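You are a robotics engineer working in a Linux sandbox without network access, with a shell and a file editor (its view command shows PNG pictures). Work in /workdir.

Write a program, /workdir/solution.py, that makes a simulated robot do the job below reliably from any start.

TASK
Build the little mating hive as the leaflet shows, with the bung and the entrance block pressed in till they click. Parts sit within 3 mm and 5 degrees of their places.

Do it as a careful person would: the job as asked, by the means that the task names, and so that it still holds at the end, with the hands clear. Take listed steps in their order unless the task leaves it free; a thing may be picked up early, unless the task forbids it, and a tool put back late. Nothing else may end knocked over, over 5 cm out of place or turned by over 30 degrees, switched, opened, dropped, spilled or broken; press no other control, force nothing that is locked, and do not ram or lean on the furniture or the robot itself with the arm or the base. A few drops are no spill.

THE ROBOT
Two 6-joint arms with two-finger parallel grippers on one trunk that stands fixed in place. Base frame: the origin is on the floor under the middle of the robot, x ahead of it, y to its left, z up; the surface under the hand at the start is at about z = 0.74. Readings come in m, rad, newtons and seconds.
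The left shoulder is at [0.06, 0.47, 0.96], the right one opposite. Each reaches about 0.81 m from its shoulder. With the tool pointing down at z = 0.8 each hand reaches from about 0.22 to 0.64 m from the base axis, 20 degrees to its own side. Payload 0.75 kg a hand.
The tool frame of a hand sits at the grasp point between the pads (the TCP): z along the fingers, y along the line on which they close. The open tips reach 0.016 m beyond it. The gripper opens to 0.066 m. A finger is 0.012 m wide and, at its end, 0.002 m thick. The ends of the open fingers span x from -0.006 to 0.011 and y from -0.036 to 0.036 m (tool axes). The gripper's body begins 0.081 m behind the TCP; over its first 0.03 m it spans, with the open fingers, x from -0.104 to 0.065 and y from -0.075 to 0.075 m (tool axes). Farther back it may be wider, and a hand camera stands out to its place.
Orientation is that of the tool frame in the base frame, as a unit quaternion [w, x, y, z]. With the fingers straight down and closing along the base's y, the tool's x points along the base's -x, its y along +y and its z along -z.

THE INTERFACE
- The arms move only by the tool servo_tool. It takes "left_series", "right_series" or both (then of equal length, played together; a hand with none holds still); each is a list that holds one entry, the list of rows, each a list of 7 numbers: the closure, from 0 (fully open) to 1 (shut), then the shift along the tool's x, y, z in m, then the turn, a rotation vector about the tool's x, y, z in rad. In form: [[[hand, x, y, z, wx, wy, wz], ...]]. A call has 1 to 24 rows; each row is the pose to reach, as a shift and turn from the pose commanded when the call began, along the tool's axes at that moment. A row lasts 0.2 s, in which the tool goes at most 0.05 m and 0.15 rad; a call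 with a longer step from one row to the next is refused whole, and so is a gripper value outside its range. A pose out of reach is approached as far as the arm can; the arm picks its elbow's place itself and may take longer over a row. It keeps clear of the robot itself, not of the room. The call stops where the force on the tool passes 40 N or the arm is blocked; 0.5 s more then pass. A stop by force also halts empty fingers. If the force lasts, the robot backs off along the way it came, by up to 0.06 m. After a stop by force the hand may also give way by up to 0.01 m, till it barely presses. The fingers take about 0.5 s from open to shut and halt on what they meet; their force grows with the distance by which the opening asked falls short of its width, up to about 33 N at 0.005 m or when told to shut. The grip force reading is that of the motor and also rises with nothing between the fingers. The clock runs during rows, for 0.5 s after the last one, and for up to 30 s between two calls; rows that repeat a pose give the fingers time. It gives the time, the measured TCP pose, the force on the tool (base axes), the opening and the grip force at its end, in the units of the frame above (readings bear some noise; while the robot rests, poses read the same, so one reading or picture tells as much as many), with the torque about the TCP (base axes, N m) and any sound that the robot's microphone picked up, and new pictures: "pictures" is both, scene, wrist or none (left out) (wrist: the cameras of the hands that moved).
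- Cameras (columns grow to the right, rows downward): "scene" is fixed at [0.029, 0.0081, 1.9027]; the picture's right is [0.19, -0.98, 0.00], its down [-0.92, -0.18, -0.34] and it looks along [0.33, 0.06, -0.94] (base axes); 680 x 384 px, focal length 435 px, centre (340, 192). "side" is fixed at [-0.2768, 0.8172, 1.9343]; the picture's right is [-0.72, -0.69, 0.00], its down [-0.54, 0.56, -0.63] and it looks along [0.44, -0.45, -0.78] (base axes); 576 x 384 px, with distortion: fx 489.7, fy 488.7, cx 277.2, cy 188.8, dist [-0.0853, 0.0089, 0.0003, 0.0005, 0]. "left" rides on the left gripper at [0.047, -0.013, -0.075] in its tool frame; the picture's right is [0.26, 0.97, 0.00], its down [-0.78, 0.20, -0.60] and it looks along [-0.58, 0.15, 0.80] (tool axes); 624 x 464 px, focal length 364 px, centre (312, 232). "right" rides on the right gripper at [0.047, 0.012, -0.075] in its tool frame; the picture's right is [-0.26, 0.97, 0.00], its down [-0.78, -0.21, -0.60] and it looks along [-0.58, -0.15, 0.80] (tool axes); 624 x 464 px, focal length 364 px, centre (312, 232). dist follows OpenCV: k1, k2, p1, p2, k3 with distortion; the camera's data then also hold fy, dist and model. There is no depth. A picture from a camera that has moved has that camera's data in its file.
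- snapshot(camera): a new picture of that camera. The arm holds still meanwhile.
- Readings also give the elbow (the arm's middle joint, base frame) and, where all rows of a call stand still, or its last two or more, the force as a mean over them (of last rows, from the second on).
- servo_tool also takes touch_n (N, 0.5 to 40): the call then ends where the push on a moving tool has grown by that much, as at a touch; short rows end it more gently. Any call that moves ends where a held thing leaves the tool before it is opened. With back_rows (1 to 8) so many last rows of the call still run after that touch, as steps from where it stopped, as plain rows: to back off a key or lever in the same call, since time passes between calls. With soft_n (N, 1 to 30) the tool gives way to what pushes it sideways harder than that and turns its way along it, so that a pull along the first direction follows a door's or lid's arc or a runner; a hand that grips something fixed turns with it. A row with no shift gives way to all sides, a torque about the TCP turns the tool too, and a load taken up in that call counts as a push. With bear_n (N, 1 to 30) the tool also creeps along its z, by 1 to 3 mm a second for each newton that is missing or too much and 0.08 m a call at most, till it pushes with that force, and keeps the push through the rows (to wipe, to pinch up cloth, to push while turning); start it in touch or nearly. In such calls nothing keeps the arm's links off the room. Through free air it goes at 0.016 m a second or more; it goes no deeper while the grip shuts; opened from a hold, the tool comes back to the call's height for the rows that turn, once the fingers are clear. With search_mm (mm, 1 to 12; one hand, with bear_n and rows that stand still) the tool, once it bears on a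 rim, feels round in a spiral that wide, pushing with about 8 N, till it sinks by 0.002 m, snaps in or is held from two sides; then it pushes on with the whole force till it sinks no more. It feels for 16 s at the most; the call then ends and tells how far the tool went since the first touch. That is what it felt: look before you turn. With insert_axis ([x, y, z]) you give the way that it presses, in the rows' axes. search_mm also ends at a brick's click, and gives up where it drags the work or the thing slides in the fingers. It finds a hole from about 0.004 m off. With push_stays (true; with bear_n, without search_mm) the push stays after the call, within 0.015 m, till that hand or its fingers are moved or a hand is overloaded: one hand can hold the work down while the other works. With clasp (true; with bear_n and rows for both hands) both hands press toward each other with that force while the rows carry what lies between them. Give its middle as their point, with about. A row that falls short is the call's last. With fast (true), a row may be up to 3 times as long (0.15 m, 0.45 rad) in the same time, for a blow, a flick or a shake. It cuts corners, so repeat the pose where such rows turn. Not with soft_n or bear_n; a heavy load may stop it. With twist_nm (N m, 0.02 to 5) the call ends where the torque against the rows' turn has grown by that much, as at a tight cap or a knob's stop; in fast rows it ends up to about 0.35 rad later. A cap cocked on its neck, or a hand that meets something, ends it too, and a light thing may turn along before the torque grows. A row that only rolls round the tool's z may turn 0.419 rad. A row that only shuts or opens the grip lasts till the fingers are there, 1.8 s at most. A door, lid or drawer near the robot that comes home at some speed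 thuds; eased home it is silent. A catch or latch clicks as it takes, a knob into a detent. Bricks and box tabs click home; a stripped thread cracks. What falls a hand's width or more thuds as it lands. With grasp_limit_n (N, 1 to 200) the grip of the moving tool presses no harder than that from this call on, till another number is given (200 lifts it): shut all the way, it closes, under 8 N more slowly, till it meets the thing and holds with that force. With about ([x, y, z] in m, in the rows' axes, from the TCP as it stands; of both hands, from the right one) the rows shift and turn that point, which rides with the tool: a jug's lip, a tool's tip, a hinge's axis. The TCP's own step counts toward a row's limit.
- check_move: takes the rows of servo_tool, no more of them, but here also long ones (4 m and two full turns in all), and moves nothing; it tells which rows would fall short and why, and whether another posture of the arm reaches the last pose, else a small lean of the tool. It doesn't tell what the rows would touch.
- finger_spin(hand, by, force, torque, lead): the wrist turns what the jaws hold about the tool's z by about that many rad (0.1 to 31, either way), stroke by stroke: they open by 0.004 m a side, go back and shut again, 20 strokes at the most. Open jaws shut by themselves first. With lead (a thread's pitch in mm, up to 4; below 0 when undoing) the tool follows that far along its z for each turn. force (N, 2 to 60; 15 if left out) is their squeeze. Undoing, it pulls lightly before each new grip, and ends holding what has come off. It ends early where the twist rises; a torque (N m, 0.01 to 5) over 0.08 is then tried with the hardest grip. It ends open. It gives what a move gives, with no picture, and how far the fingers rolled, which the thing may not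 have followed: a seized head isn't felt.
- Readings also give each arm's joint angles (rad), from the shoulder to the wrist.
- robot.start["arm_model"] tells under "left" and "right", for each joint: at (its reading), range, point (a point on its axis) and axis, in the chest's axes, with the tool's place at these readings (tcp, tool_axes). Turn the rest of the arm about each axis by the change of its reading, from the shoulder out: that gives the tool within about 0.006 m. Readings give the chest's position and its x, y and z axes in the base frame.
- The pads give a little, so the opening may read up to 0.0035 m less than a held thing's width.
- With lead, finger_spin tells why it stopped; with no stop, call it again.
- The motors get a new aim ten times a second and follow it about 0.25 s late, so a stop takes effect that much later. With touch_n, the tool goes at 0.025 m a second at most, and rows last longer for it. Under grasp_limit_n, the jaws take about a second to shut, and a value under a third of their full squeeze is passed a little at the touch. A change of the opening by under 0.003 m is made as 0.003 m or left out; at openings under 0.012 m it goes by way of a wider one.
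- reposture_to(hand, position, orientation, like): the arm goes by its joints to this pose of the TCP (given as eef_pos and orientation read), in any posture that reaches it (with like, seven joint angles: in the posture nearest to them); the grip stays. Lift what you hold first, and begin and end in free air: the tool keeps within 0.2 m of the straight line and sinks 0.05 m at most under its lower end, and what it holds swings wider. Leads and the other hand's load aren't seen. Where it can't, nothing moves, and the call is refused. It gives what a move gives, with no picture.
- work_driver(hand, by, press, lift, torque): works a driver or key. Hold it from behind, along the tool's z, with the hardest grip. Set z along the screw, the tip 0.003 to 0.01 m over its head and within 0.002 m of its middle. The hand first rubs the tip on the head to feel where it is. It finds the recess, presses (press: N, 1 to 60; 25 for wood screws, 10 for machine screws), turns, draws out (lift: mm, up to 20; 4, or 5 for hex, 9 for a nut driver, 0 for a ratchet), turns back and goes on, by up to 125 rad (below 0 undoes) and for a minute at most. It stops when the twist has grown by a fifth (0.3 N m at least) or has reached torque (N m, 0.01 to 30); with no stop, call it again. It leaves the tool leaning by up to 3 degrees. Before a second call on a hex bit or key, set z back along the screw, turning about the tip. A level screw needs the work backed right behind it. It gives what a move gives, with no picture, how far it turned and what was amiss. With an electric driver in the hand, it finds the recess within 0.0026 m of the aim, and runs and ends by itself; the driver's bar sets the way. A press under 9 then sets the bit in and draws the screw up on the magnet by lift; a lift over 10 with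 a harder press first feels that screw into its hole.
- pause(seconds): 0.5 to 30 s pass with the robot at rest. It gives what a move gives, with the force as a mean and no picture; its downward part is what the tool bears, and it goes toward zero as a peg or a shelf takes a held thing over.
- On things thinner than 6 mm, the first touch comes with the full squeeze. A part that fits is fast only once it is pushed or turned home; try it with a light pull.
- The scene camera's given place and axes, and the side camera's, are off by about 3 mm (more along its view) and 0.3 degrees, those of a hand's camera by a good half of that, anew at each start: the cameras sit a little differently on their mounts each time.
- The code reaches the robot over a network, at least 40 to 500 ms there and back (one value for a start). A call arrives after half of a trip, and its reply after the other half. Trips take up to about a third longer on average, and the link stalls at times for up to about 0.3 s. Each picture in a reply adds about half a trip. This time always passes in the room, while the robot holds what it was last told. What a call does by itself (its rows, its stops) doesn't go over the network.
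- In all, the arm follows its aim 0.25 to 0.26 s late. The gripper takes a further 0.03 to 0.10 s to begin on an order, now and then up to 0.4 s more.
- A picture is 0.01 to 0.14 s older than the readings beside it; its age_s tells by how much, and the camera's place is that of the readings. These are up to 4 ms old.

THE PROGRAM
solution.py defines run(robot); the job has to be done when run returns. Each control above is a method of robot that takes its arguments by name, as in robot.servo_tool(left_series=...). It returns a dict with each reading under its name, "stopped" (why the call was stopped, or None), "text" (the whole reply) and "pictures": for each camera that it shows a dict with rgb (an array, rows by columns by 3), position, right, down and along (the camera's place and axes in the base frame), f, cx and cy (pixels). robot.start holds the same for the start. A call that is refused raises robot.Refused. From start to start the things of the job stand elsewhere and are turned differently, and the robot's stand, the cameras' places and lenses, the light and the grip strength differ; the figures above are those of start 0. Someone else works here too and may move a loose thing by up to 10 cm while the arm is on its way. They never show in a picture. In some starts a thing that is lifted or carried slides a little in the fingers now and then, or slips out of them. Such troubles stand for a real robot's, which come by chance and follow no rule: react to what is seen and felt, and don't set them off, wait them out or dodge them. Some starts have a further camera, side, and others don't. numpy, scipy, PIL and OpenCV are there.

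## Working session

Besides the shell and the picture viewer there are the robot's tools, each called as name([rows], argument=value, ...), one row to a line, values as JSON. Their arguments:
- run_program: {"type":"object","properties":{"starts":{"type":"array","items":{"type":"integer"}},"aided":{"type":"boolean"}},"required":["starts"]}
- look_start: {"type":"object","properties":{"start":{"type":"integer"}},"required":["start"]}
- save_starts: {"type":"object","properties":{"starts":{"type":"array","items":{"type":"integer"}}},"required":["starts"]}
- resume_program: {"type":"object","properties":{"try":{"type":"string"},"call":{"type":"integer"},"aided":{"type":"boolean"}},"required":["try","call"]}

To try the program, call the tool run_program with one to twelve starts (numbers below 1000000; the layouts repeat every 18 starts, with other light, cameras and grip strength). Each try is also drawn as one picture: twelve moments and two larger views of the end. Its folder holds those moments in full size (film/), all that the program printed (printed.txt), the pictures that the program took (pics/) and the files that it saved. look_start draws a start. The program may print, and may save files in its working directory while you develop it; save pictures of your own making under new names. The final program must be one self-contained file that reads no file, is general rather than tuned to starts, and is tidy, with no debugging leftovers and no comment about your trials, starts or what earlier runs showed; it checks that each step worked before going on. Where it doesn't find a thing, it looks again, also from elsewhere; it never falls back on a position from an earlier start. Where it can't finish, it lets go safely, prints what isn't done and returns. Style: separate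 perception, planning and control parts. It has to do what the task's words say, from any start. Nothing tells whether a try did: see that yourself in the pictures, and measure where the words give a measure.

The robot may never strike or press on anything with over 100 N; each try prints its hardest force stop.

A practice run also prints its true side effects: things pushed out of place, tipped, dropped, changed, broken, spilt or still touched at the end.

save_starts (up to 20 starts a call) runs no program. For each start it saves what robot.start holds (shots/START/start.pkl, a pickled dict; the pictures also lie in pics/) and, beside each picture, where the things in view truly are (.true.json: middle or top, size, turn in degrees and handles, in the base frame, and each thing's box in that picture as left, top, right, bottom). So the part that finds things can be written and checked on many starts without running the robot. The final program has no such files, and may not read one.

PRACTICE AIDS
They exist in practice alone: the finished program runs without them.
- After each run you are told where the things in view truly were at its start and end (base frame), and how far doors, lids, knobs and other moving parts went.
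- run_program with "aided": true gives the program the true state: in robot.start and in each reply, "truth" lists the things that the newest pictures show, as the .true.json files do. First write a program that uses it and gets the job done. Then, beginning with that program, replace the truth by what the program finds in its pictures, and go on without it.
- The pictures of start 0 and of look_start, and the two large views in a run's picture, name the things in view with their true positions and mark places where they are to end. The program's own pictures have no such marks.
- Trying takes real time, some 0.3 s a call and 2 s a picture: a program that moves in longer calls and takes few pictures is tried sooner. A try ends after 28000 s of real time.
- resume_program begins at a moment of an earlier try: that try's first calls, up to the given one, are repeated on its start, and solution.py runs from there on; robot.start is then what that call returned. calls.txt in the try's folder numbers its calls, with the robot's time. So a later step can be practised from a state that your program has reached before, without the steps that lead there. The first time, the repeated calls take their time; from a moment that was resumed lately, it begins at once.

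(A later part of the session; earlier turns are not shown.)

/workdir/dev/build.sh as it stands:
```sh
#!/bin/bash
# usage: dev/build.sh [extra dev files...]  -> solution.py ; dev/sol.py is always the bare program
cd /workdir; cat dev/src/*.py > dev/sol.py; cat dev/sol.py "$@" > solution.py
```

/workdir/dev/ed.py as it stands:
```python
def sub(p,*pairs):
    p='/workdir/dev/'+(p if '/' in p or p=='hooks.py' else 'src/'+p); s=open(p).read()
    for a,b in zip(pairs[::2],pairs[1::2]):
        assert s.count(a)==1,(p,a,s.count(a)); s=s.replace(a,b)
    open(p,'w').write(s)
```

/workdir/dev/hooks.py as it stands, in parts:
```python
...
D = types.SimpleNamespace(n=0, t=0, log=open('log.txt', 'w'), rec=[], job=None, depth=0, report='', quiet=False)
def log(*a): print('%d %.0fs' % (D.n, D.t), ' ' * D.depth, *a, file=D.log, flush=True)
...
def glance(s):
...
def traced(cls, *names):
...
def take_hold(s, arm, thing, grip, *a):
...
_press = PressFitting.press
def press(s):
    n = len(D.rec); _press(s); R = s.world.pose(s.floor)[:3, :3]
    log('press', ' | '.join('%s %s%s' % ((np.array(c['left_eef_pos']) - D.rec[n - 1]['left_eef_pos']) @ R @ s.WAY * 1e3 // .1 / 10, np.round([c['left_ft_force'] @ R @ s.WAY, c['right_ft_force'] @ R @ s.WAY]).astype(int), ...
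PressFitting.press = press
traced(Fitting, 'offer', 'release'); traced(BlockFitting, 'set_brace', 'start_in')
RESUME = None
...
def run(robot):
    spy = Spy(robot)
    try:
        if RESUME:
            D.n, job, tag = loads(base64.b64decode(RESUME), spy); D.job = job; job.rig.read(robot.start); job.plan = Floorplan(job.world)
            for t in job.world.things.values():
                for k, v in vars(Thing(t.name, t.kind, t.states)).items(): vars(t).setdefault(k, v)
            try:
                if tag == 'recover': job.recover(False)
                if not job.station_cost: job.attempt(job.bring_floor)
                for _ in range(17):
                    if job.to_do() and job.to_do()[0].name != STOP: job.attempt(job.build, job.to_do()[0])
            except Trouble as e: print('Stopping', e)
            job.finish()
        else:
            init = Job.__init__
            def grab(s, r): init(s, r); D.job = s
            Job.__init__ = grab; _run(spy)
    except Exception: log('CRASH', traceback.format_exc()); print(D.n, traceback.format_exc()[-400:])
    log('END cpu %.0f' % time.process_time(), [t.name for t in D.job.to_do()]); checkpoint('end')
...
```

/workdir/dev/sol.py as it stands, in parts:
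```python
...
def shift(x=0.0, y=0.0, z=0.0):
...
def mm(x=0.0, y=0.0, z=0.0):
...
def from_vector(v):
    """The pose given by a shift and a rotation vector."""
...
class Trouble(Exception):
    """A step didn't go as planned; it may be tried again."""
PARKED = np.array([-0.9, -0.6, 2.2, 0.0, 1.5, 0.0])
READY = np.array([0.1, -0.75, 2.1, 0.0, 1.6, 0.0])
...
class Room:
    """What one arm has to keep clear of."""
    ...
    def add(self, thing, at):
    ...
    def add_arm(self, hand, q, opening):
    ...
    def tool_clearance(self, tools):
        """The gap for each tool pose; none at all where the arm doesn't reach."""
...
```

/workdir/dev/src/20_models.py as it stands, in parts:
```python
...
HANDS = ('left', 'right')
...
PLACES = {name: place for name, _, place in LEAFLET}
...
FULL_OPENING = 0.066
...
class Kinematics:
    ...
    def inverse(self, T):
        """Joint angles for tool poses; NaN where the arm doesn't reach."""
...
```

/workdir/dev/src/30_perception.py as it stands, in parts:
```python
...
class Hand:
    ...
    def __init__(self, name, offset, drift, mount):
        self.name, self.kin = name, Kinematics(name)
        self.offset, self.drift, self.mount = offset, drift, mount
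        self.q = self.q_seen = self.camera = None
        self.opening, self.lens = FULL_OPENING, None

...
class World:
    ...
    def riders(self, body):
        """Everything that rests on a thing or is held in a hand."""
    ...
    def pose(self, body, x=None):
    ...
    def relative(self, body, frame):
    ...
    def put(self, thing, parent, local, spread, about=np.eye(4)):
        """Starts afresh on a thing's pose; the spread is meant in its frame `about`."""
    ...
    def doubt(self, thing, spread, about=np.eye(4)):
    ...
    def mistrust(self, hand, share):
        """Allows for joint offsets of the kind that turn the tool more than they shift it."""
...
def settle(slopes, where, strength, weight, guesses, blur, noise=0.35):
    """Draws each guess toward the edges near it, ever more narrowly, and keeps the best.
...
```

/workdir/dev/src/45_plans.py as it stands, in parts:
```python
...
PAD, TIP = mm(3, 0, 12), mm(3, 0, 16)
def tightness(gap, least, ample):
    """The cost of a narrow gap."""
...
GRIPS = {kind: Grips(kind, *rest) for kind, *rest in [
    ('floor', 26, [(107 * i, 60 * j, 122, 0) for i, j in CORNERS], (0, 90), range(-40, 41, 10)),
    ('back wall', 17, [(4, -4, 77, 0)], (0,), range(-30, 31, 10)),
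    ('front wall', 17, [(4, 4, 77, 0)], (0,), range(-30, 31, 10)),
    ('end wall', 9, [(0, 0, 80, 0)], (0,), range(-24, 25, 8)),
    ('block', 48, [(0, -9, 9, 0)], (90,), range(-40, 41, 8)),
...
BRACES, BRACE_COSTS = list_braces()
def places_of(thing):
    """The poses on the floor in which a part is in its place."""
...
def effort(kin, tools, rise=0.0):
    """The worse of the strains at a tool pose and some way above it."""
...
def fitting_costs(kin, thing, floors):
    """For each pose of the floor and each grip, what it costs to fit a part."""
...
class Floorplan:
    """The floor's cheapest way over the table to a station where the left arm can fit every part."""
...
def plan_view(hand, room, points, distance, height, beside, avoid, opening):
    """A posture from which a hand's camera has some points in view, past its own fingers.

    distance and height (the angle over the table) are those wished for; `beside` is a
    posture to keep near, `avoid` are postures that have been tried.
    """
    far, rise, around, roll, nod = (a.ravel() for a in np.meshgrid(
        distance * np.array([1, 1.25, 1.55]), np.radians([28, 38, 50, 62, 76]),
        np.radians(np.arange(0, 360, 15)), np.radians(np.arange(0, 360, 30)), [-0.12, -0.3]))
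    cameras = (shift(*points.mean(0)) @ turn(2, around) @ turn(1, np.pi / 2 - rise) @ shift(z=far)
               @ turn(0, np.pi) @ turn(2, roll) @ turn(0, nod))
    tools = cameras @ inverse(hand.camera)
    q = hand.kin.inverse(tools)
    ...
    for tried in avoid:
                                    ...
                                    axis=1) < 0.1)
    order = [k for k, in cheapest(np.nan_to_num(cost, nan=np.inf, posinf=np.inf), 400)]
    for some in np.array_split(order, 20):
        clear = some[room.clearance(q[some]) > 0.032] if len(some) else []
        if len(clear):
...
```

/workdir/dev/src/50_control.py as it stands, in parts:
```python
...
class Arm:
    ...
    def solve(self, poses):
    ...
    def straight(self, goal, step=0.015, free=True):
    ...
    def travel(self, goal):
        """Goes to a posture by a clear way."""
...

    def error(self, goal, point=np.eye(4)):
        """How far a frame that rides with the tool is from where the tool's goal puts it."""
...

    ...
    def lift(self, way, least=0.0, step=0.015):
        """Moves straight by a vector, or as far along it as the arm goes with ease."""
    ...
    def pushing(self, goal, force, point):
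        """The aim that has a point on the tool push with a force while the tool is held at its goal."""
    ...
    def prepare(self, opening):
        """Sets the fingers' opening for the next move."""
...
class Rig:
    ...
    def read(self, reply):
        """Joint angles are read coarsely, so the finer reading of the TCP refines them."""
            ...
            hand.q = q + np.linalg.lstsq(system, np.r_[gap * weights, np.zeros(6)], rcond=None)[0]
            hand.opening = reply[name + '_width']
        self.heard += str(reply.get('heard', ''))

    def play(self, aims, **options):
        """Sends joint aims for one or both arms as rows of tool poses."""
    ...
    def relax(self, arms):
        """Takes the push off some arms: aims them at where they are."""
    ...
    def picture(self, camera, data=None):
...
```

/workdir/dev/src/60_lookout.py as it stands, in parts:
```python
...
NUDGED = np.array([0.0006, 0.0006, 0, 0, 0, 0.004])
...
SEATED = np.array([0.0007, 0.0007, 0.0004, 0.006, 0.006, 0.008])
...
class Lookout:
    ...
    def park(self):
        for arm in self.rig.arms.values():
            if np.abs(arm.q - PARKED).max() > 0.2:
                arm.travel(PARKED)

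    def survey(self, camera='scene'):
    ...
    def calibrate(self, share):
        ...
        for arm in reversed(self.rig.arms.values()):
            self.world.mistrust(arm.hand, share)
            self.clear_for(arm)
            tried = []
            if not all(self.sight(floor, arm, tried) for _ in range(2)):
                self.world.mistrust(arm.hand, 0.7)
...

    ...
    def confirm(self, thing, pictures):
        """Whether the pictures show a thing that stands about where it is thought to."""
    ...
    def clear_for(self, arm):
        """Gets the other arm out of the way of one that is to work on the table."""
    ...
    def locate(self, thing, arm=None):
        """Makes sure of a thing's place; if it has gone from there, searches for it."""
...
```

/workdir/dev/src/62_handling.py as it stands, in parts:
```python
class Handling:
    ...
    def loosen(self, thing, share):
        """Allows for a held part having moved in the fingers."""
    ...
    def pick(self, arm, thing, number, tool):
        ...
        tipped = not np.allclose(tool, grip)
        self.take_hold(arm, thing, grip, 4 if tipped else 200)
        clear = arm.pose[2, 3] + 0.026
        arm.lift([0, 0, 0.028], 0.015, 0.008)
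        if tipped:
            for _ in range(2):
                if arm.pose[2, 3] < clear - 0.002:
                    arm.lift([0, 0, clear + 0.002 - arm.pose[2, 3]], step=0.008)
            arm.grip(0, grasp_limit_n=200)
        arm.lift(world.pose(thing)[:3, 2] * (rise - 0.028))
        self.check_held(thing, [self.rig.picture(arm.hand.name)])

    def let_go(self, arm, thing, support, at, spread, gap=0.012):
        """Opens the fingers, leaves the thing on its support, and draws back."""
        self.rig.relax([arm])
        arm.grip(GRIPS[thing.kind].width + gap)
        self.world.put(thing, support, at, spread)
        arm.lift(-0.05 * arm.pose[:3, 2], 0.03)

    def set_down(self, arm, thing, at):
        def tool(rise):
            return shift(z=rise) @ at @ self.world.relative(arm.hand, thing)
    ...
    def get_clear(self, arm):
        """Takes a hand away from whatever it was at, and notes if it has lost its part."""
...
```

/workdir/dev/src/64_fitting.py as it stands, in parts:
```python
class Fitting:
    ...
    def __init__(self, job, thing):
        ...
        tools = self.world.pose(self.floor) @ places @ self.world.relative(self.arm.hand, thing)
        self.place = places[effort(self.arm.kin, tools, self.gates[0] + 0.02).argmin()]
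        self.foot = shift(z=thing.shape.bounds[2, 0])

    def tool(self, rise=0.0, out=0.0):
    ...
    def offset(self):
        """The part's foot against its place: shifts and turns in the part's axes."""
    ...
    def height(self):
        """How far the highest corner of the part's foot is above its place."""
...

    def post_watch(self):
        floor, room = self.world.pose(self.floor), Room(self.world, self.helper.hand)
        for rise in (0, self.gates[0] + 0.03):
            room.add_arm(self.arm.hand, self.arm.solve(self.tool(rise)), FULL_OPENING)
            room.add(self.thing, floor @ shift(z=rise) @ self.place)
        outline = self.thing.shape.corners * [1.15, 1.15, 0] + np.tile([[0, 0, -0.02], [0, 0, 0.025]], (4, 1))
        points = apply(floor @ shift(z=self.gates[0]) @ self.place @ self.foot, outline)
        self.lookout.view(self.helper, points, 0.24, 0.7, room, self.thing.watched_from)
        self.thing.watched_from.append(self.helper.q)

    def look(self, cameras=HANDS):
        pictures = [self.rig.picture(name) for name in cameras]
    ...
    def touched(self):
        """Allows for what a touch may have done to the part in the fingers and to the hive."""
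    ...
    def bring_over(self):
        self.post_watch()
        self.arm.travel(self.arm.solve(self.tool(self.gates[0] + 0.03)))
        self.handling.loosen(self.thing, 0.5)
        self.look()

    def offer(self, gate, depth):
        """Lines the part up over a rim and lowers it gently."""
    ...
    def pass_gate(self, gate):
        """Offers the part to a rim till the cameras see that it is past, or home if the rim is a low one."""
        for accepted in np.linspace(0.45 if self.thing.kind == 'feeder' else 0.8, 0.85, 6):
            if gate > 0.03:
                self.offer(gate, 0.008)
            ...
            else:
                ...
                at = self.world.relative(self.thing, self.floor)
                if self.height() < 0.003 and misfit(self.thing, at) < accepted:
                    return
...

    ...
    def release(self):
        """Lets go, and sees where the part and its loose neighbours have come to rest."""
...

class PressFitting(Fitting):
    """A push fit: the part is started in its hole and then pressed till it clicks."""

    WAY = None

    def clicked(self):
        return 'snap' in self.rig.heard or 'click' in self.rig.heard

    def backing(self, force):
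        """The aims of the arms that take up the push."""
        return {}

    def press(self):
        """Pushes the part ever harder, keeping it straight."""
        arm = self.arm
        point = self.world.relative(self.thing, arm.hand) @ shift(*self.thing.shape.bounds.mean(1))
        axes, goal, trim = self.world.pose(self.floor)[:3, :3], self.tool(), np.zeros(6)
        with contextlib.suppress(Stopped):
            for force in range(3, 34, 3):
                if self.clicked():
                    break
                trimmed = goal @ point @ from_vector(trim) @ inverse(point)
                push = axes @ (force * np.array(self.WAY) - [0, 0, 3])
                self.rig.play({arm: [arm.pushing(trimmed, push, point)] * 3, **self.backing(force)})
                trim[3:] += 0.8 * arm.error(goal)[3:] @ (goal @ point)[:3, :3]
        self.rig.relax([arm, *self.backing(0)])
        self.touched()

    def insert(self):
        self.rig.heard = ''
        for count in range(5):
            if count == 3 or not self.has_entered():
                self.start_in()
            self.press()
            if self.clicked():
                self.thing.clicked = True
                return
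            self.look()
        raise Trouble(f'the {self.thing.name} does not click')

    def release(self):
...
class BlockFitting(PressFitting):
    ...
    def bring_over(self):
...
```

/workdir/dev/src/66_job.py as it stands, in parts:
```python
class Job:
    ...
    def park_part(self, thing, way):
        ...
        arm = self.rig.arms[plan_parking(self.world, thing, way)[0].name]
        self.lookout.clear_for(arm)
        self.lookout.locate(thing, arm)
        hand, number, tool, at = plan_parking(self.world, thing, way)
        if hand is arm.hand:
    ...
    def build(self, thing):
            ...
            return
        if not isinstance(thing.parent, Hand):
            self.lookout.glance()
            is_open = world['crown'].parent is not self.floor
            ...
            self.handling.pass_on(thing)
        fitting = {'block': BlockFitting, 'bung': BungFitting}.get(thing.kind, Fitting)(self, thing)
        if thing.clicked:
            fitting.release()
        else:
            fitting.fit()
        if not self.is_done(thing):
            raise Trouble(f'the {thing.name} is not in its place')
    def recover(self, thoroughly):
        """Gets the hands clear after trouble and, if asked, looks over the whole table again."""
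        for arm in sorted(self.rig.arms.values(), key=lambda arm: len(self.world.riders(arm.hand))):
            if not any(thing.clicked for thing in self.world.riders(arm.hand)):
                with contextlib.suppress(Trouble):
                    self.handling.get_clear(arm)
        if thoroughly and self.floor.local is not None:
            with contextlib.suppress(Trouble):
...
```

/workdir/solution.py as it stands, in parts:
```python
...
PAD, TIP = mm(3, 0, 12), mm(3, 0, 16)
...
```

```bash
cd /workdir/dev; python - <<'E'
from ed import sub
s=open('src/64_fitting.py').read()
i=s.index('class PressFitting')
s=s[:i]+'''class PressFitting(Fitting):
    """A push fit: the part is started in its hole and then pressed till it clicks.

    WAY is the push's direction on the floor; FACE is where shut fingertips can push on the part.
    """

    WAY = FACE = None

    def backing(self, force):
        """The aims of the arms that take up the push."""
        return {}

    def hears_click(self):
        return 'snap' in self.rig.heard or 'click' in self.rig.heard

    def press(self, goal, point):
        """Has a point on the tool push ever harder, with the tool kept straight."""
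        arm, axes, trim = self.arm, self.world.pose(self.floor)[:3, :3], np.zeros(6)
        with contextlib.suppress(Stopped):
            for force in range(3, 34, 3):
                if self.hears_click() or force > 15 and np.linalg.norm(arm.hand.force) > 37:
                    break
                trimmed = goal @ point @ from_vector(trim) @ inverse(point)
                push = axes @ (force * np.array(self.WAY) - [0, 0, 3])
                self.rig.play({arm: [arm.pushing(trimmed, push, point)] * 3, **self.backing(force)})
                trim[3:] += 0.8 * arm.error(goal)[3:] @ (goal @ point)[:3, :3]
        with contextlib.suppress(Stopped):
            self.rig.relax([arm, *self.backing(0)])
        self.thing.clicked = self.hears_click()
        self.world.doubt(self.floor, 2 * NUDGED)

    def insert(self):
        middle = shift(*self.thing.shape.bounds.mean(1))
        for _ in range(2):
            self.start_in()
            self.press(self.tool(), self.world.relative(self.thing, self.arm.hand) @ middle)
            if self.thing.clicked:
                return
            self.handling.loosen(self.thing, 2)
            self.look()

    def push_home(self):
        """Presses with the shut fingertips on a part that sticks in its hole."""
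        world, arm, thing = self.world, self.arm, self.thing
        grip = GRIPS[thing.kind].tools[fitting_costs(arm.kin, thing, world.pose(self.floor)).argmin()]
        tools = places_of(thing) @ self.FACE @ pose(grip[:3, :3]) @ inverse(TIP)
        chosen = tools[effort(arm.kin, world.pose(self.floor) @ tools, 0.03).argmin()]

        def tool(out):
            ahead = (world.relative(thing, self.floor) - PLACES[thing.name])[:3, 3]
            return world.pose(self.floor) @ shift(*ahead - out * np.round(self.WAY)) @ chosen

        arm.prepare(0)
        self.approach(lambda: tool(0.03))
        if not self.lookout.confirm(thing, [self.rig.picture('left')]):
            raise Trouble(f'the {thing.name} is not seen')
        arm.straight(tool(0.008), 0.008)
        arm.settle(tool(0.004), 0.001, TIP, 2)
        arm.straight(tool(0), 0.004, free=False)
        self.press(tool(0), TIP)
        arm.straight(tool(0.02), 0.008, free=False)
        world.put(thing, self.floor, self.place if thing.clicked else world.relative(thing, self.floor), 2 * SEATED)

    def stand_down(self):
        """Lets go of the part if it is in its hole, where it must not be lifted."""
        thing = self.thing
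        if thing.parent is self.arm.hand and (thing.clicked or self.has_entered()):
            at = self.place if thing.clicked else self.world.relative(thing, self.floor)
            self.handling.let_go(self.arm, thing, self.floor, at, SEATED, 0.007)
            self.world.doubt(self.floor, 4 * NUDGED)

    def fit(self):
        self.rig.heard = ''
        try:
            if self.thing.parent is self.arm.hand:
                self.bring_over()
                self.insert()
            else:
                self.push_home()
        finally:
            self.stand_down()
        self.lookout.locate(self.floor, self.arm)


class BungFitting(PressFitting):
    WAY, FACE = (0, 0, -1), mm(z=22)

    def look(self, cameras=HANDS):
        self.world.doubt(self.world['crown'], 0.5 * NUDGED)
        super().look(cameras)

    @property
    def place(self):
        return self.world.relative(self.world['crown'], self.floor) @ inverse(PLACES['crown']) @ self.seat

    def has_entered(self):
        x, y, z = self.offset()[:3]
        return np.hypot(x, y) < 0.005 and z + max(np.hypot(x, y) - 0.001, 0) < self.gates[0] - 0.0005

    def start_in(self):
        for _ in range(5):
            if self.has_entered():
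                return
            self.offer(self.gates[0], self.gates[0] + 0.003)
        if np.linalg.norm(self.offset()[:2]) > 0.002:
            raise Trouble('the bung does not go in')


class BlockFitting(PressFitting):
    """Slides the block into the entrance, while the right hand's fingertips back the hive."""

    WAY, FACE = (0, 1, -0.1), mm(0, -19.5, 9)
    brace = None

    @property
    def place(self):
        return shift(x=self.world.relative(self.world['front wall'], self.floor)[0, 3]) @ self.seat

    def set_brace(self):
        world, arm = self.world, self.helper
        tools = world.pose(self.floor) @ mm(y=15) @ BRACES
        gaps = Room(world, arm.hand, opening=0, other_arm=False).tool_clearance(tools)
        costs = effort(arm.kin, world.pose(self.floor) @ BRACES) + BRACE_COSTS + tightness(gaps, 0.004, 0.012)
        if not np.isfinite(costs.min()):
            raise Trouble('the right hand cannot back the hive')

        def brace(out):
            return world.pose(self.floor) @ mm(y=out) @ BRACES[costs.argmin()]

        arm.prepare(0)
        arm.travel(arm.solve(brace(35)))
        if not self.lookout.confirm(self.floor, [self.rig.picture('right')]):
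            raise Trouble('the hive is not seen')
        self.brace = BRACES[costs.argmin()]
        arm.straight(brace(10), 0.01)
        arm.settle(brace(6), 0.001, TIP, 2)
        arm.straight(brace(0), 0.004, free=False)

    def backing(self, force):
        floor = self.world.pose(self.floor)
        return {self.helper: [self.helper.pushing(floor @ self.brace, -0.8 * force * floor[:3, 1], TIP)] * 3}

    def look(self, cameras=('left',)):
        super().look(cameras)

    def hover(self):
        return self.tool(0.025, 0.035)

    def approach(self, tool):
        self.lookout.clear_for(self.arm)
        self.arm.travel(self.arm.solve(tool()))
        self.set_brace()

    def has_entered(self):
        x, y, z = self.offset()[:3]
        return -0.0055 < y < 0.005 and np.hypot(x, z) < 0.004

    def start_in(self):
        arm = self.arm
        for _ in range(6):
            if self.has_entered():
                return
            self.draw_out()
            arm.straight(self.tool(0.005, 0.015), 0.008)
            self.look()
            for rise, out in ((0.003, 0.013), (0.001, 0.012)):
                arm.settle(self.tool(rise, out), 0.0004, self.world.relative(self.thing, arm.hand), 2)
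            arm.straight(self.tool(0, 0.001), 0.003, free=False)
            self.touched()
            self.look()
        if not self.has_entered():
            raise Trouble('the block does not go in')

    def draw_out(self):
        if np.linalg.norm(self.offset()[:3]) < 0.012:
            self.arm.straight(self.tool(0.001, 0.014), 0.004, free=False)

    def stand_down(self):
        if self.brace is not None:
            self.helper.lift(self.world.pose(self.floor)[:3, 1] * 0.04, 0.01)
        super().stand_down()
        if self.thing.parent is self.arm.hand:
            self.draw_out()
'''
open('src/64_fitting.py','w').write(s)
sub('64_fitting.py',
'''        self.place = places[effort(self.arm.kin, tools, self.gates[0] + 0.02).argmin()]
        self.foot = shift(z=thing.shape.bounds[2, 0])
''','''        self.seat = places[effort(self.arm.kin, tools, self.gates[0] + 0.02).argmin()]
        self.foot = shift(z=thing.shape.bounds[2, 0])

    @property
    def place(self):
        """Where on the floor the part is to go."""
        return self.seat
''',
'''    def post_watch(self):
        floor, room = self.world.pose(self.floor), Room(self.world, self.helper.hand)
        for rise in (0, self.gates[0] + 0.03):
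            room.add_arm(self.arm.hand, self.arm.solve(self.tool(rise)), FULL_OPENING)
            room.add(self.thing, floor @ shift(z=rise) @ self.place)
''','''    def hover(self):
        """The tool's pose from which the fitting begins."""
        return self.tool(self.gates[0] + 0.03)

    def approach(self, tool):
        """Posts the right hand's camera and brings the left hand to the pose that tool() gives."""
        floor, room = self.world.pose(self.floor), Room(self.world, self.helper.hand)
        for rise in (0, self.gates[0] + 0.03):
            room.add_arm(self.arm.hand, self.arm.solve(shift(z=rise - self.gates[0] - 0.03) @ tool()), FULL_OPENING)
            room.add(self.thing, floor @ shift(z=rise) @ self.place)
''',
'''        self.thing.watched_from.append(self.helper.q)
''','''        self.thing.watched_from.append(self.helper.q)
        self.arm.travel(self.arm.solve(tool()))
''',
'''        self.post_watch()
        self.arm.travel(self.arm.solve(self.tool(self.gates[0] + 0.03)))
''','''        self.approach(self.hover)
''',
'''        for accepted in np.linspace(0.45 if self.thing.kind == 'feeder' else 0.8, 0.85, 6):
''','''        for accepted in np.linspace(0.45, 0.85, 6) if self.thing.kind == 'feeder' else [1.6] * 6:
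''',
'''self.height() < 0.003 and misfit''','''self.height() < 0.0035 and misfit''')
# approach takes a pose, not a function: nothing is refitted before the left arm moves
sub('64_fitting.py',
'''    def hover(self):
        """The tool's pose from which the fitting begins."""
        return self.tool(self.gates[0] + 0.03)

    def approach(self, tool):
        """Posts the right hand's camera and brings the left hand to the pose that tool() gives."""
''','''    def hover(self):
        """The tool's pose from which the fitting begins."""
        return self.tool(self.gates[0] + 0.03)

    def approach(self, tool):
        """Posts the right hand's camera, then brings the left hand to a pose over the hive."""
''','shift(z=rise - self.gates[0] - 0.03) @ tool())','shift(z=rise - self.gates[0] - 0.03) @ tool)',
'''        self.thing.watched_from.append(self.helper.q)
        self.arm.travel(self.arm.solve(tool()))''','''        self.thing.watched_from.append(self.helper.q)
        self.arm.travel(self.arm.solve(tool))''',
'self.approach(self.hover)','self.approach(self.hover())','self.approach(lambda: tool(0.03))','self.approach(tool(0.03))',
'''        self.arm.travel(self.arm.solve(tool()))
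        self.set_brace()''','''        self.arm.travel(self.arm.solve(tool))
        self.set_brace()''')
sub('50_control.py','''            hand.opening = reply[name + '_width']
''','''            hand.opening, hand.force = reply[name + '_width'], reply[name + '_ft_force']
''')
sub('30_perception.py','self.q = self.q_seen = self.camera = None','self.q = self.q_seen = self.force = self.camera = None')
sub('62_handling.py',
'''        self.take_hold(arm, thing, grip, 4 if tipped else 200)
        clear = arm.pose[2, 3] + 0.026
        arm.lift([0, 0, 0.028], 0.015, 0.008)
        if tipped:
            for _ in range(2):
                if arm.pose[2, 3] < clear - 0.002:
                    arm.lift([0, 0, clear + 0.002 - arm.pose[2, 3]], step=0.008)
            arm.grip(0, grasp_limit_n=200)
        arm.lift(world.pose(thing)[:3, 2] * (rise - 0.028))
''','''        self.take_hold(arm, thing, grip, 10 if tipped else 200)
        up, clear = world.pose(thing)[:3, 2], arm.pose[2, 3] + 0.026
        arm.lift(0.028 * up, 0.015, 0.008)
        if tipped:
            for _ in range(2):
                if arm.pose[2, 3] < clear - 0.003:
                    arm.lift([0, 0, clear + 0.002 - arm.pose[2, 3]], step=0.008)
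            arm.grip(0, grasp_limit_n=200)
        arm.lift((rise - 0.028) * up)
''',
'''        self.rig.relax([arm])
        arm.grip(GRIPS[thing.kind].width + gap)
        self.world.put(thing, support, at, spread)
''','''        self.world.put(thing, support, at, spread)
        with contextlib.suppress(Stopped):
            self.rig.relax([arm])
        arm.grip(GRIPS[thing.kind].width + gap)
''')
sub('60_lookout.py','''            self.clear_for(arm)
        for _ in range(3):
            self.view_thing''','''        self.clear_for(arm)
        for _ in range(3):
            self.view_thing''','''            self.world.mistrust(arm.hand, share)
            self.clear_for(arm)
''','''            self.world.mistrust(arm.hand, share)
''')
sub('45_plans.py','''posinf=np.inf), 400)]
    for some in np.array_split(order, 20):''','''posinf=np.inf), 1500)]
    for some in np.array_split(order, 75):''')
sub('66_job.py','''        self.lookout.clear_for(arm)
        self.lookout.locate(thing, arm)
        hand, number''','''        self.lookout.locate(thing, arm)
        hand, number''',
'''        if not isinstance(thing.parent, Hand):
            self.lookout.glance()''','''        method = {'block': BlockFitting, 'bung': BungFitting}.get(thing.kind, Fitting)
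        sticks = thing.parent is self.floor and method is not Fitting and method(self, thing).has_entered()
        if not (isinstance(thing.parent, Hand) or sticks):
            self.lookout.glance()''',
'''        fitting = {'block': BlockFitting, 'bung': BungFitting}.get(thing.kind, Fitting)(self, thing)
        if thing.clicked:
            fitting.release()
        else:
            fitting.fit()
''','''        method(self, thing).fit()
''',
'''        for arm in sorted(self.rig.arms.values(), key=lambda arm: len(self.world.riders(arm.hand))):
            if not any(thing.clicked for thing in self.world.riders(arm.hand)):
                with contextlib.suppress(Trouble):
                    self.handling.get_clear(arm)
''','''        arms = sorted(self.rig.arms.values(), key=lambda arm: len(self.world.riders(arm.hand)))
        for arm in arms:
            with contextlib.suppress(Trouble):
                self.handling.get_clear(arm)
        for arm in 2 * arms:
            with contextlib.suppress(Trouble):
                arm.withdraw(READY)
''')
sub('50_control.py','''    def error(self, goal''','''    def withdraw(self, posture):
        """Goes to a posture of rest, unless it is there."""
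        if np.abs(self.q - posture).max() > 0.2:
            self.travel(posture)

    def error(self, goal''')
sub('60_lookout.py','''            if np.abs(arm.q - PARKED).max() > 0.2:
                arm.travel(PARKED)
''','''            arm.withdraw(PARKED)
''')
sub('hooks.py','''def press(s):
    n = len(D.rec); _press(s);''','''def press(s, *a):
    n = len(D.rec); _press(s, *a);''',"traced(Fitting, 'offer', 'release');","traced(Fitting, 'offer', 'release'); traced(PressFitting, 'push_home');",
'''job.plan = Floorplan(job.world)
''','''job.plan = Floorplan(job.world)
            if globals().get('PATCH'): PATCH(job)
''')
E
sed -n 1,75p src/64_fitting.py; ./mk.sh
```

```text
class Fitting:
    """Lowers the part that the left hand holds into its place, while the right hand's camera watches."""

    def __init__(self, job, thing):
        self.world, self.rig, self.lookout, self.handling = job.world, job.rig, job.lookout, job.handling
        self.arm, self.helper, self.floor = job.left, job.right, job.floor
        self.thing, self.gates = thing, GATES[thing.kind]
        places = places_of(thing)
        tools = self.world.pose(self.floor) @ places @ self.world.relative(self.arm.hand, thing)
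        self.seat = places[effort(self.arm.kin, tools, self.gates[0] + 0.02).argmin()]
        self.foot = shift(z=thing.shape.bounds[2, 0])

    @property
    def place(self):
        """Where on the floor the part is to go."""
        return self.seat

    def tool(self, rise=0.0, out=0.0):
        """The tool's pose that has the part this far above its place, and in front of it."""
        return (self.world.pose(self.floor) @ shift(0, -out, rise) @ self.place
                @ self.world.relative(self.arm.hand, self.thing))

    def offset(self):
        """The part's foot against its place: shifts and turns in the part's axes."""
        return to_vector(inverse(self.place @ self.foot) @ self.world.relative(self.thing, self.floor) @ self.foot)

    def height(self):
        """How far the highest corner of the part's foot is above its place."""
        off = self.offset()
        return off[2] + np.abs(off[4:2:-1]) @ self.thing.shape.bounds[:2, 1]

    def hover(self):
        """The tool's pose from which the fitting begins."""
        return self.tool(self.gates[0] + 0.03)

    def approach(self, tool):
        """Posts the right hand's camera, then brings the left hand to a pose over the hive."""
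        floor, room = self.world.pose(self.floor), Room(self.world, self.helper.hand)
        for rise in (0, self.gates[0] + 0.03):
            room.add_arm(self.arm.hand, self.arm.solve(shift(z=rise - self.gates[0] - 0.03) @ tool), FULL_OPENING)
            room.add(self.thing, floor @ shift(z=rise) @ self.place)
        outline = self.thing.shape.corners * [1.15, 1.15, 0] + np.tile([[0, 0, -0.02], [0, 0, 0.025]], (4, 1))
        points = apply(floor @ shift(z=self.gates[0]) @ self.place @ self.foot, outline)
        self.lookout.view(self.helper, points, 0.24, 0.7, room, self.thing.watched_from)
        self.thing.watched_from.append(self.helper.q)
        self.arm.travel(self.arm.solve(tool))

    def look(self, cameras=HANDS):
        pictures = [self.rig.picture(name) for name in cameras]
        before = self.world.pose(self.floor)
        if not self.lookout.confirm(self.floor, pictures):
            raise Trouble('the hive is not seen')
        if np.linalg.norm((self.world.pose(self.floor) - before)[:3, 3]) > 0.03:
            raise Trouble('the hive has moved')
        self.handling.check_held(self.thing, pictures)

    def touched(self):
        """Allows for what a touch may have done to the part in the fingers and to the hive."""
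        self.handling.loosen(self.thing, 0.7)
        self.world.doubt(self.floor, NUDGED)

    def bring_over(self):
        self.approach(self.hover())
        self.handling.loosen(self.thing, 0.5)
        self.look()

    def offer(self, gate, depth):
        """Lines the part up over a rim and lowers it gently."""
        arm = self.arm
        arm.straight(self.tool(gate + 0.008), 0.008)
        self.look()
        point = self.world.relative(self.thing, arm.hand) @ self.foot
        for rise in (0.006, 0.0045, 0.003):
            arm.settle(self.tool(gate + rise), 0.0004, point, 2)
        arm.straight(self.tool(gate - depth), 0.003, free=False)
```

```bash
cd /workdir/dev; cat > tipsonly.py <<'E'
_ins = PressFitting.insert
def ins(s):
    if int(s.rig.robot.start['pictures']['left']['rgb'].sum()) % 2: return _ins(s)
    log('TIPS ONLY'); s.start_in(); s.rig.play({s.arm: [s.arm.pushing(s.tool(), s.world.pose(s.floor)[:3, :3] @ s.WAY * 4, PAD)] * 3, **s.backing(4)}); s.rig.relax([s.arm, *s.backing(0)]); s.thing.clicked = s.hears_click(); s.look()
PressFitting.insert = ins
E
./build.sh dev/hooks.py dev/tipsonly.py; python -m py_compile ../solution.py
```

```text
(no output)
```

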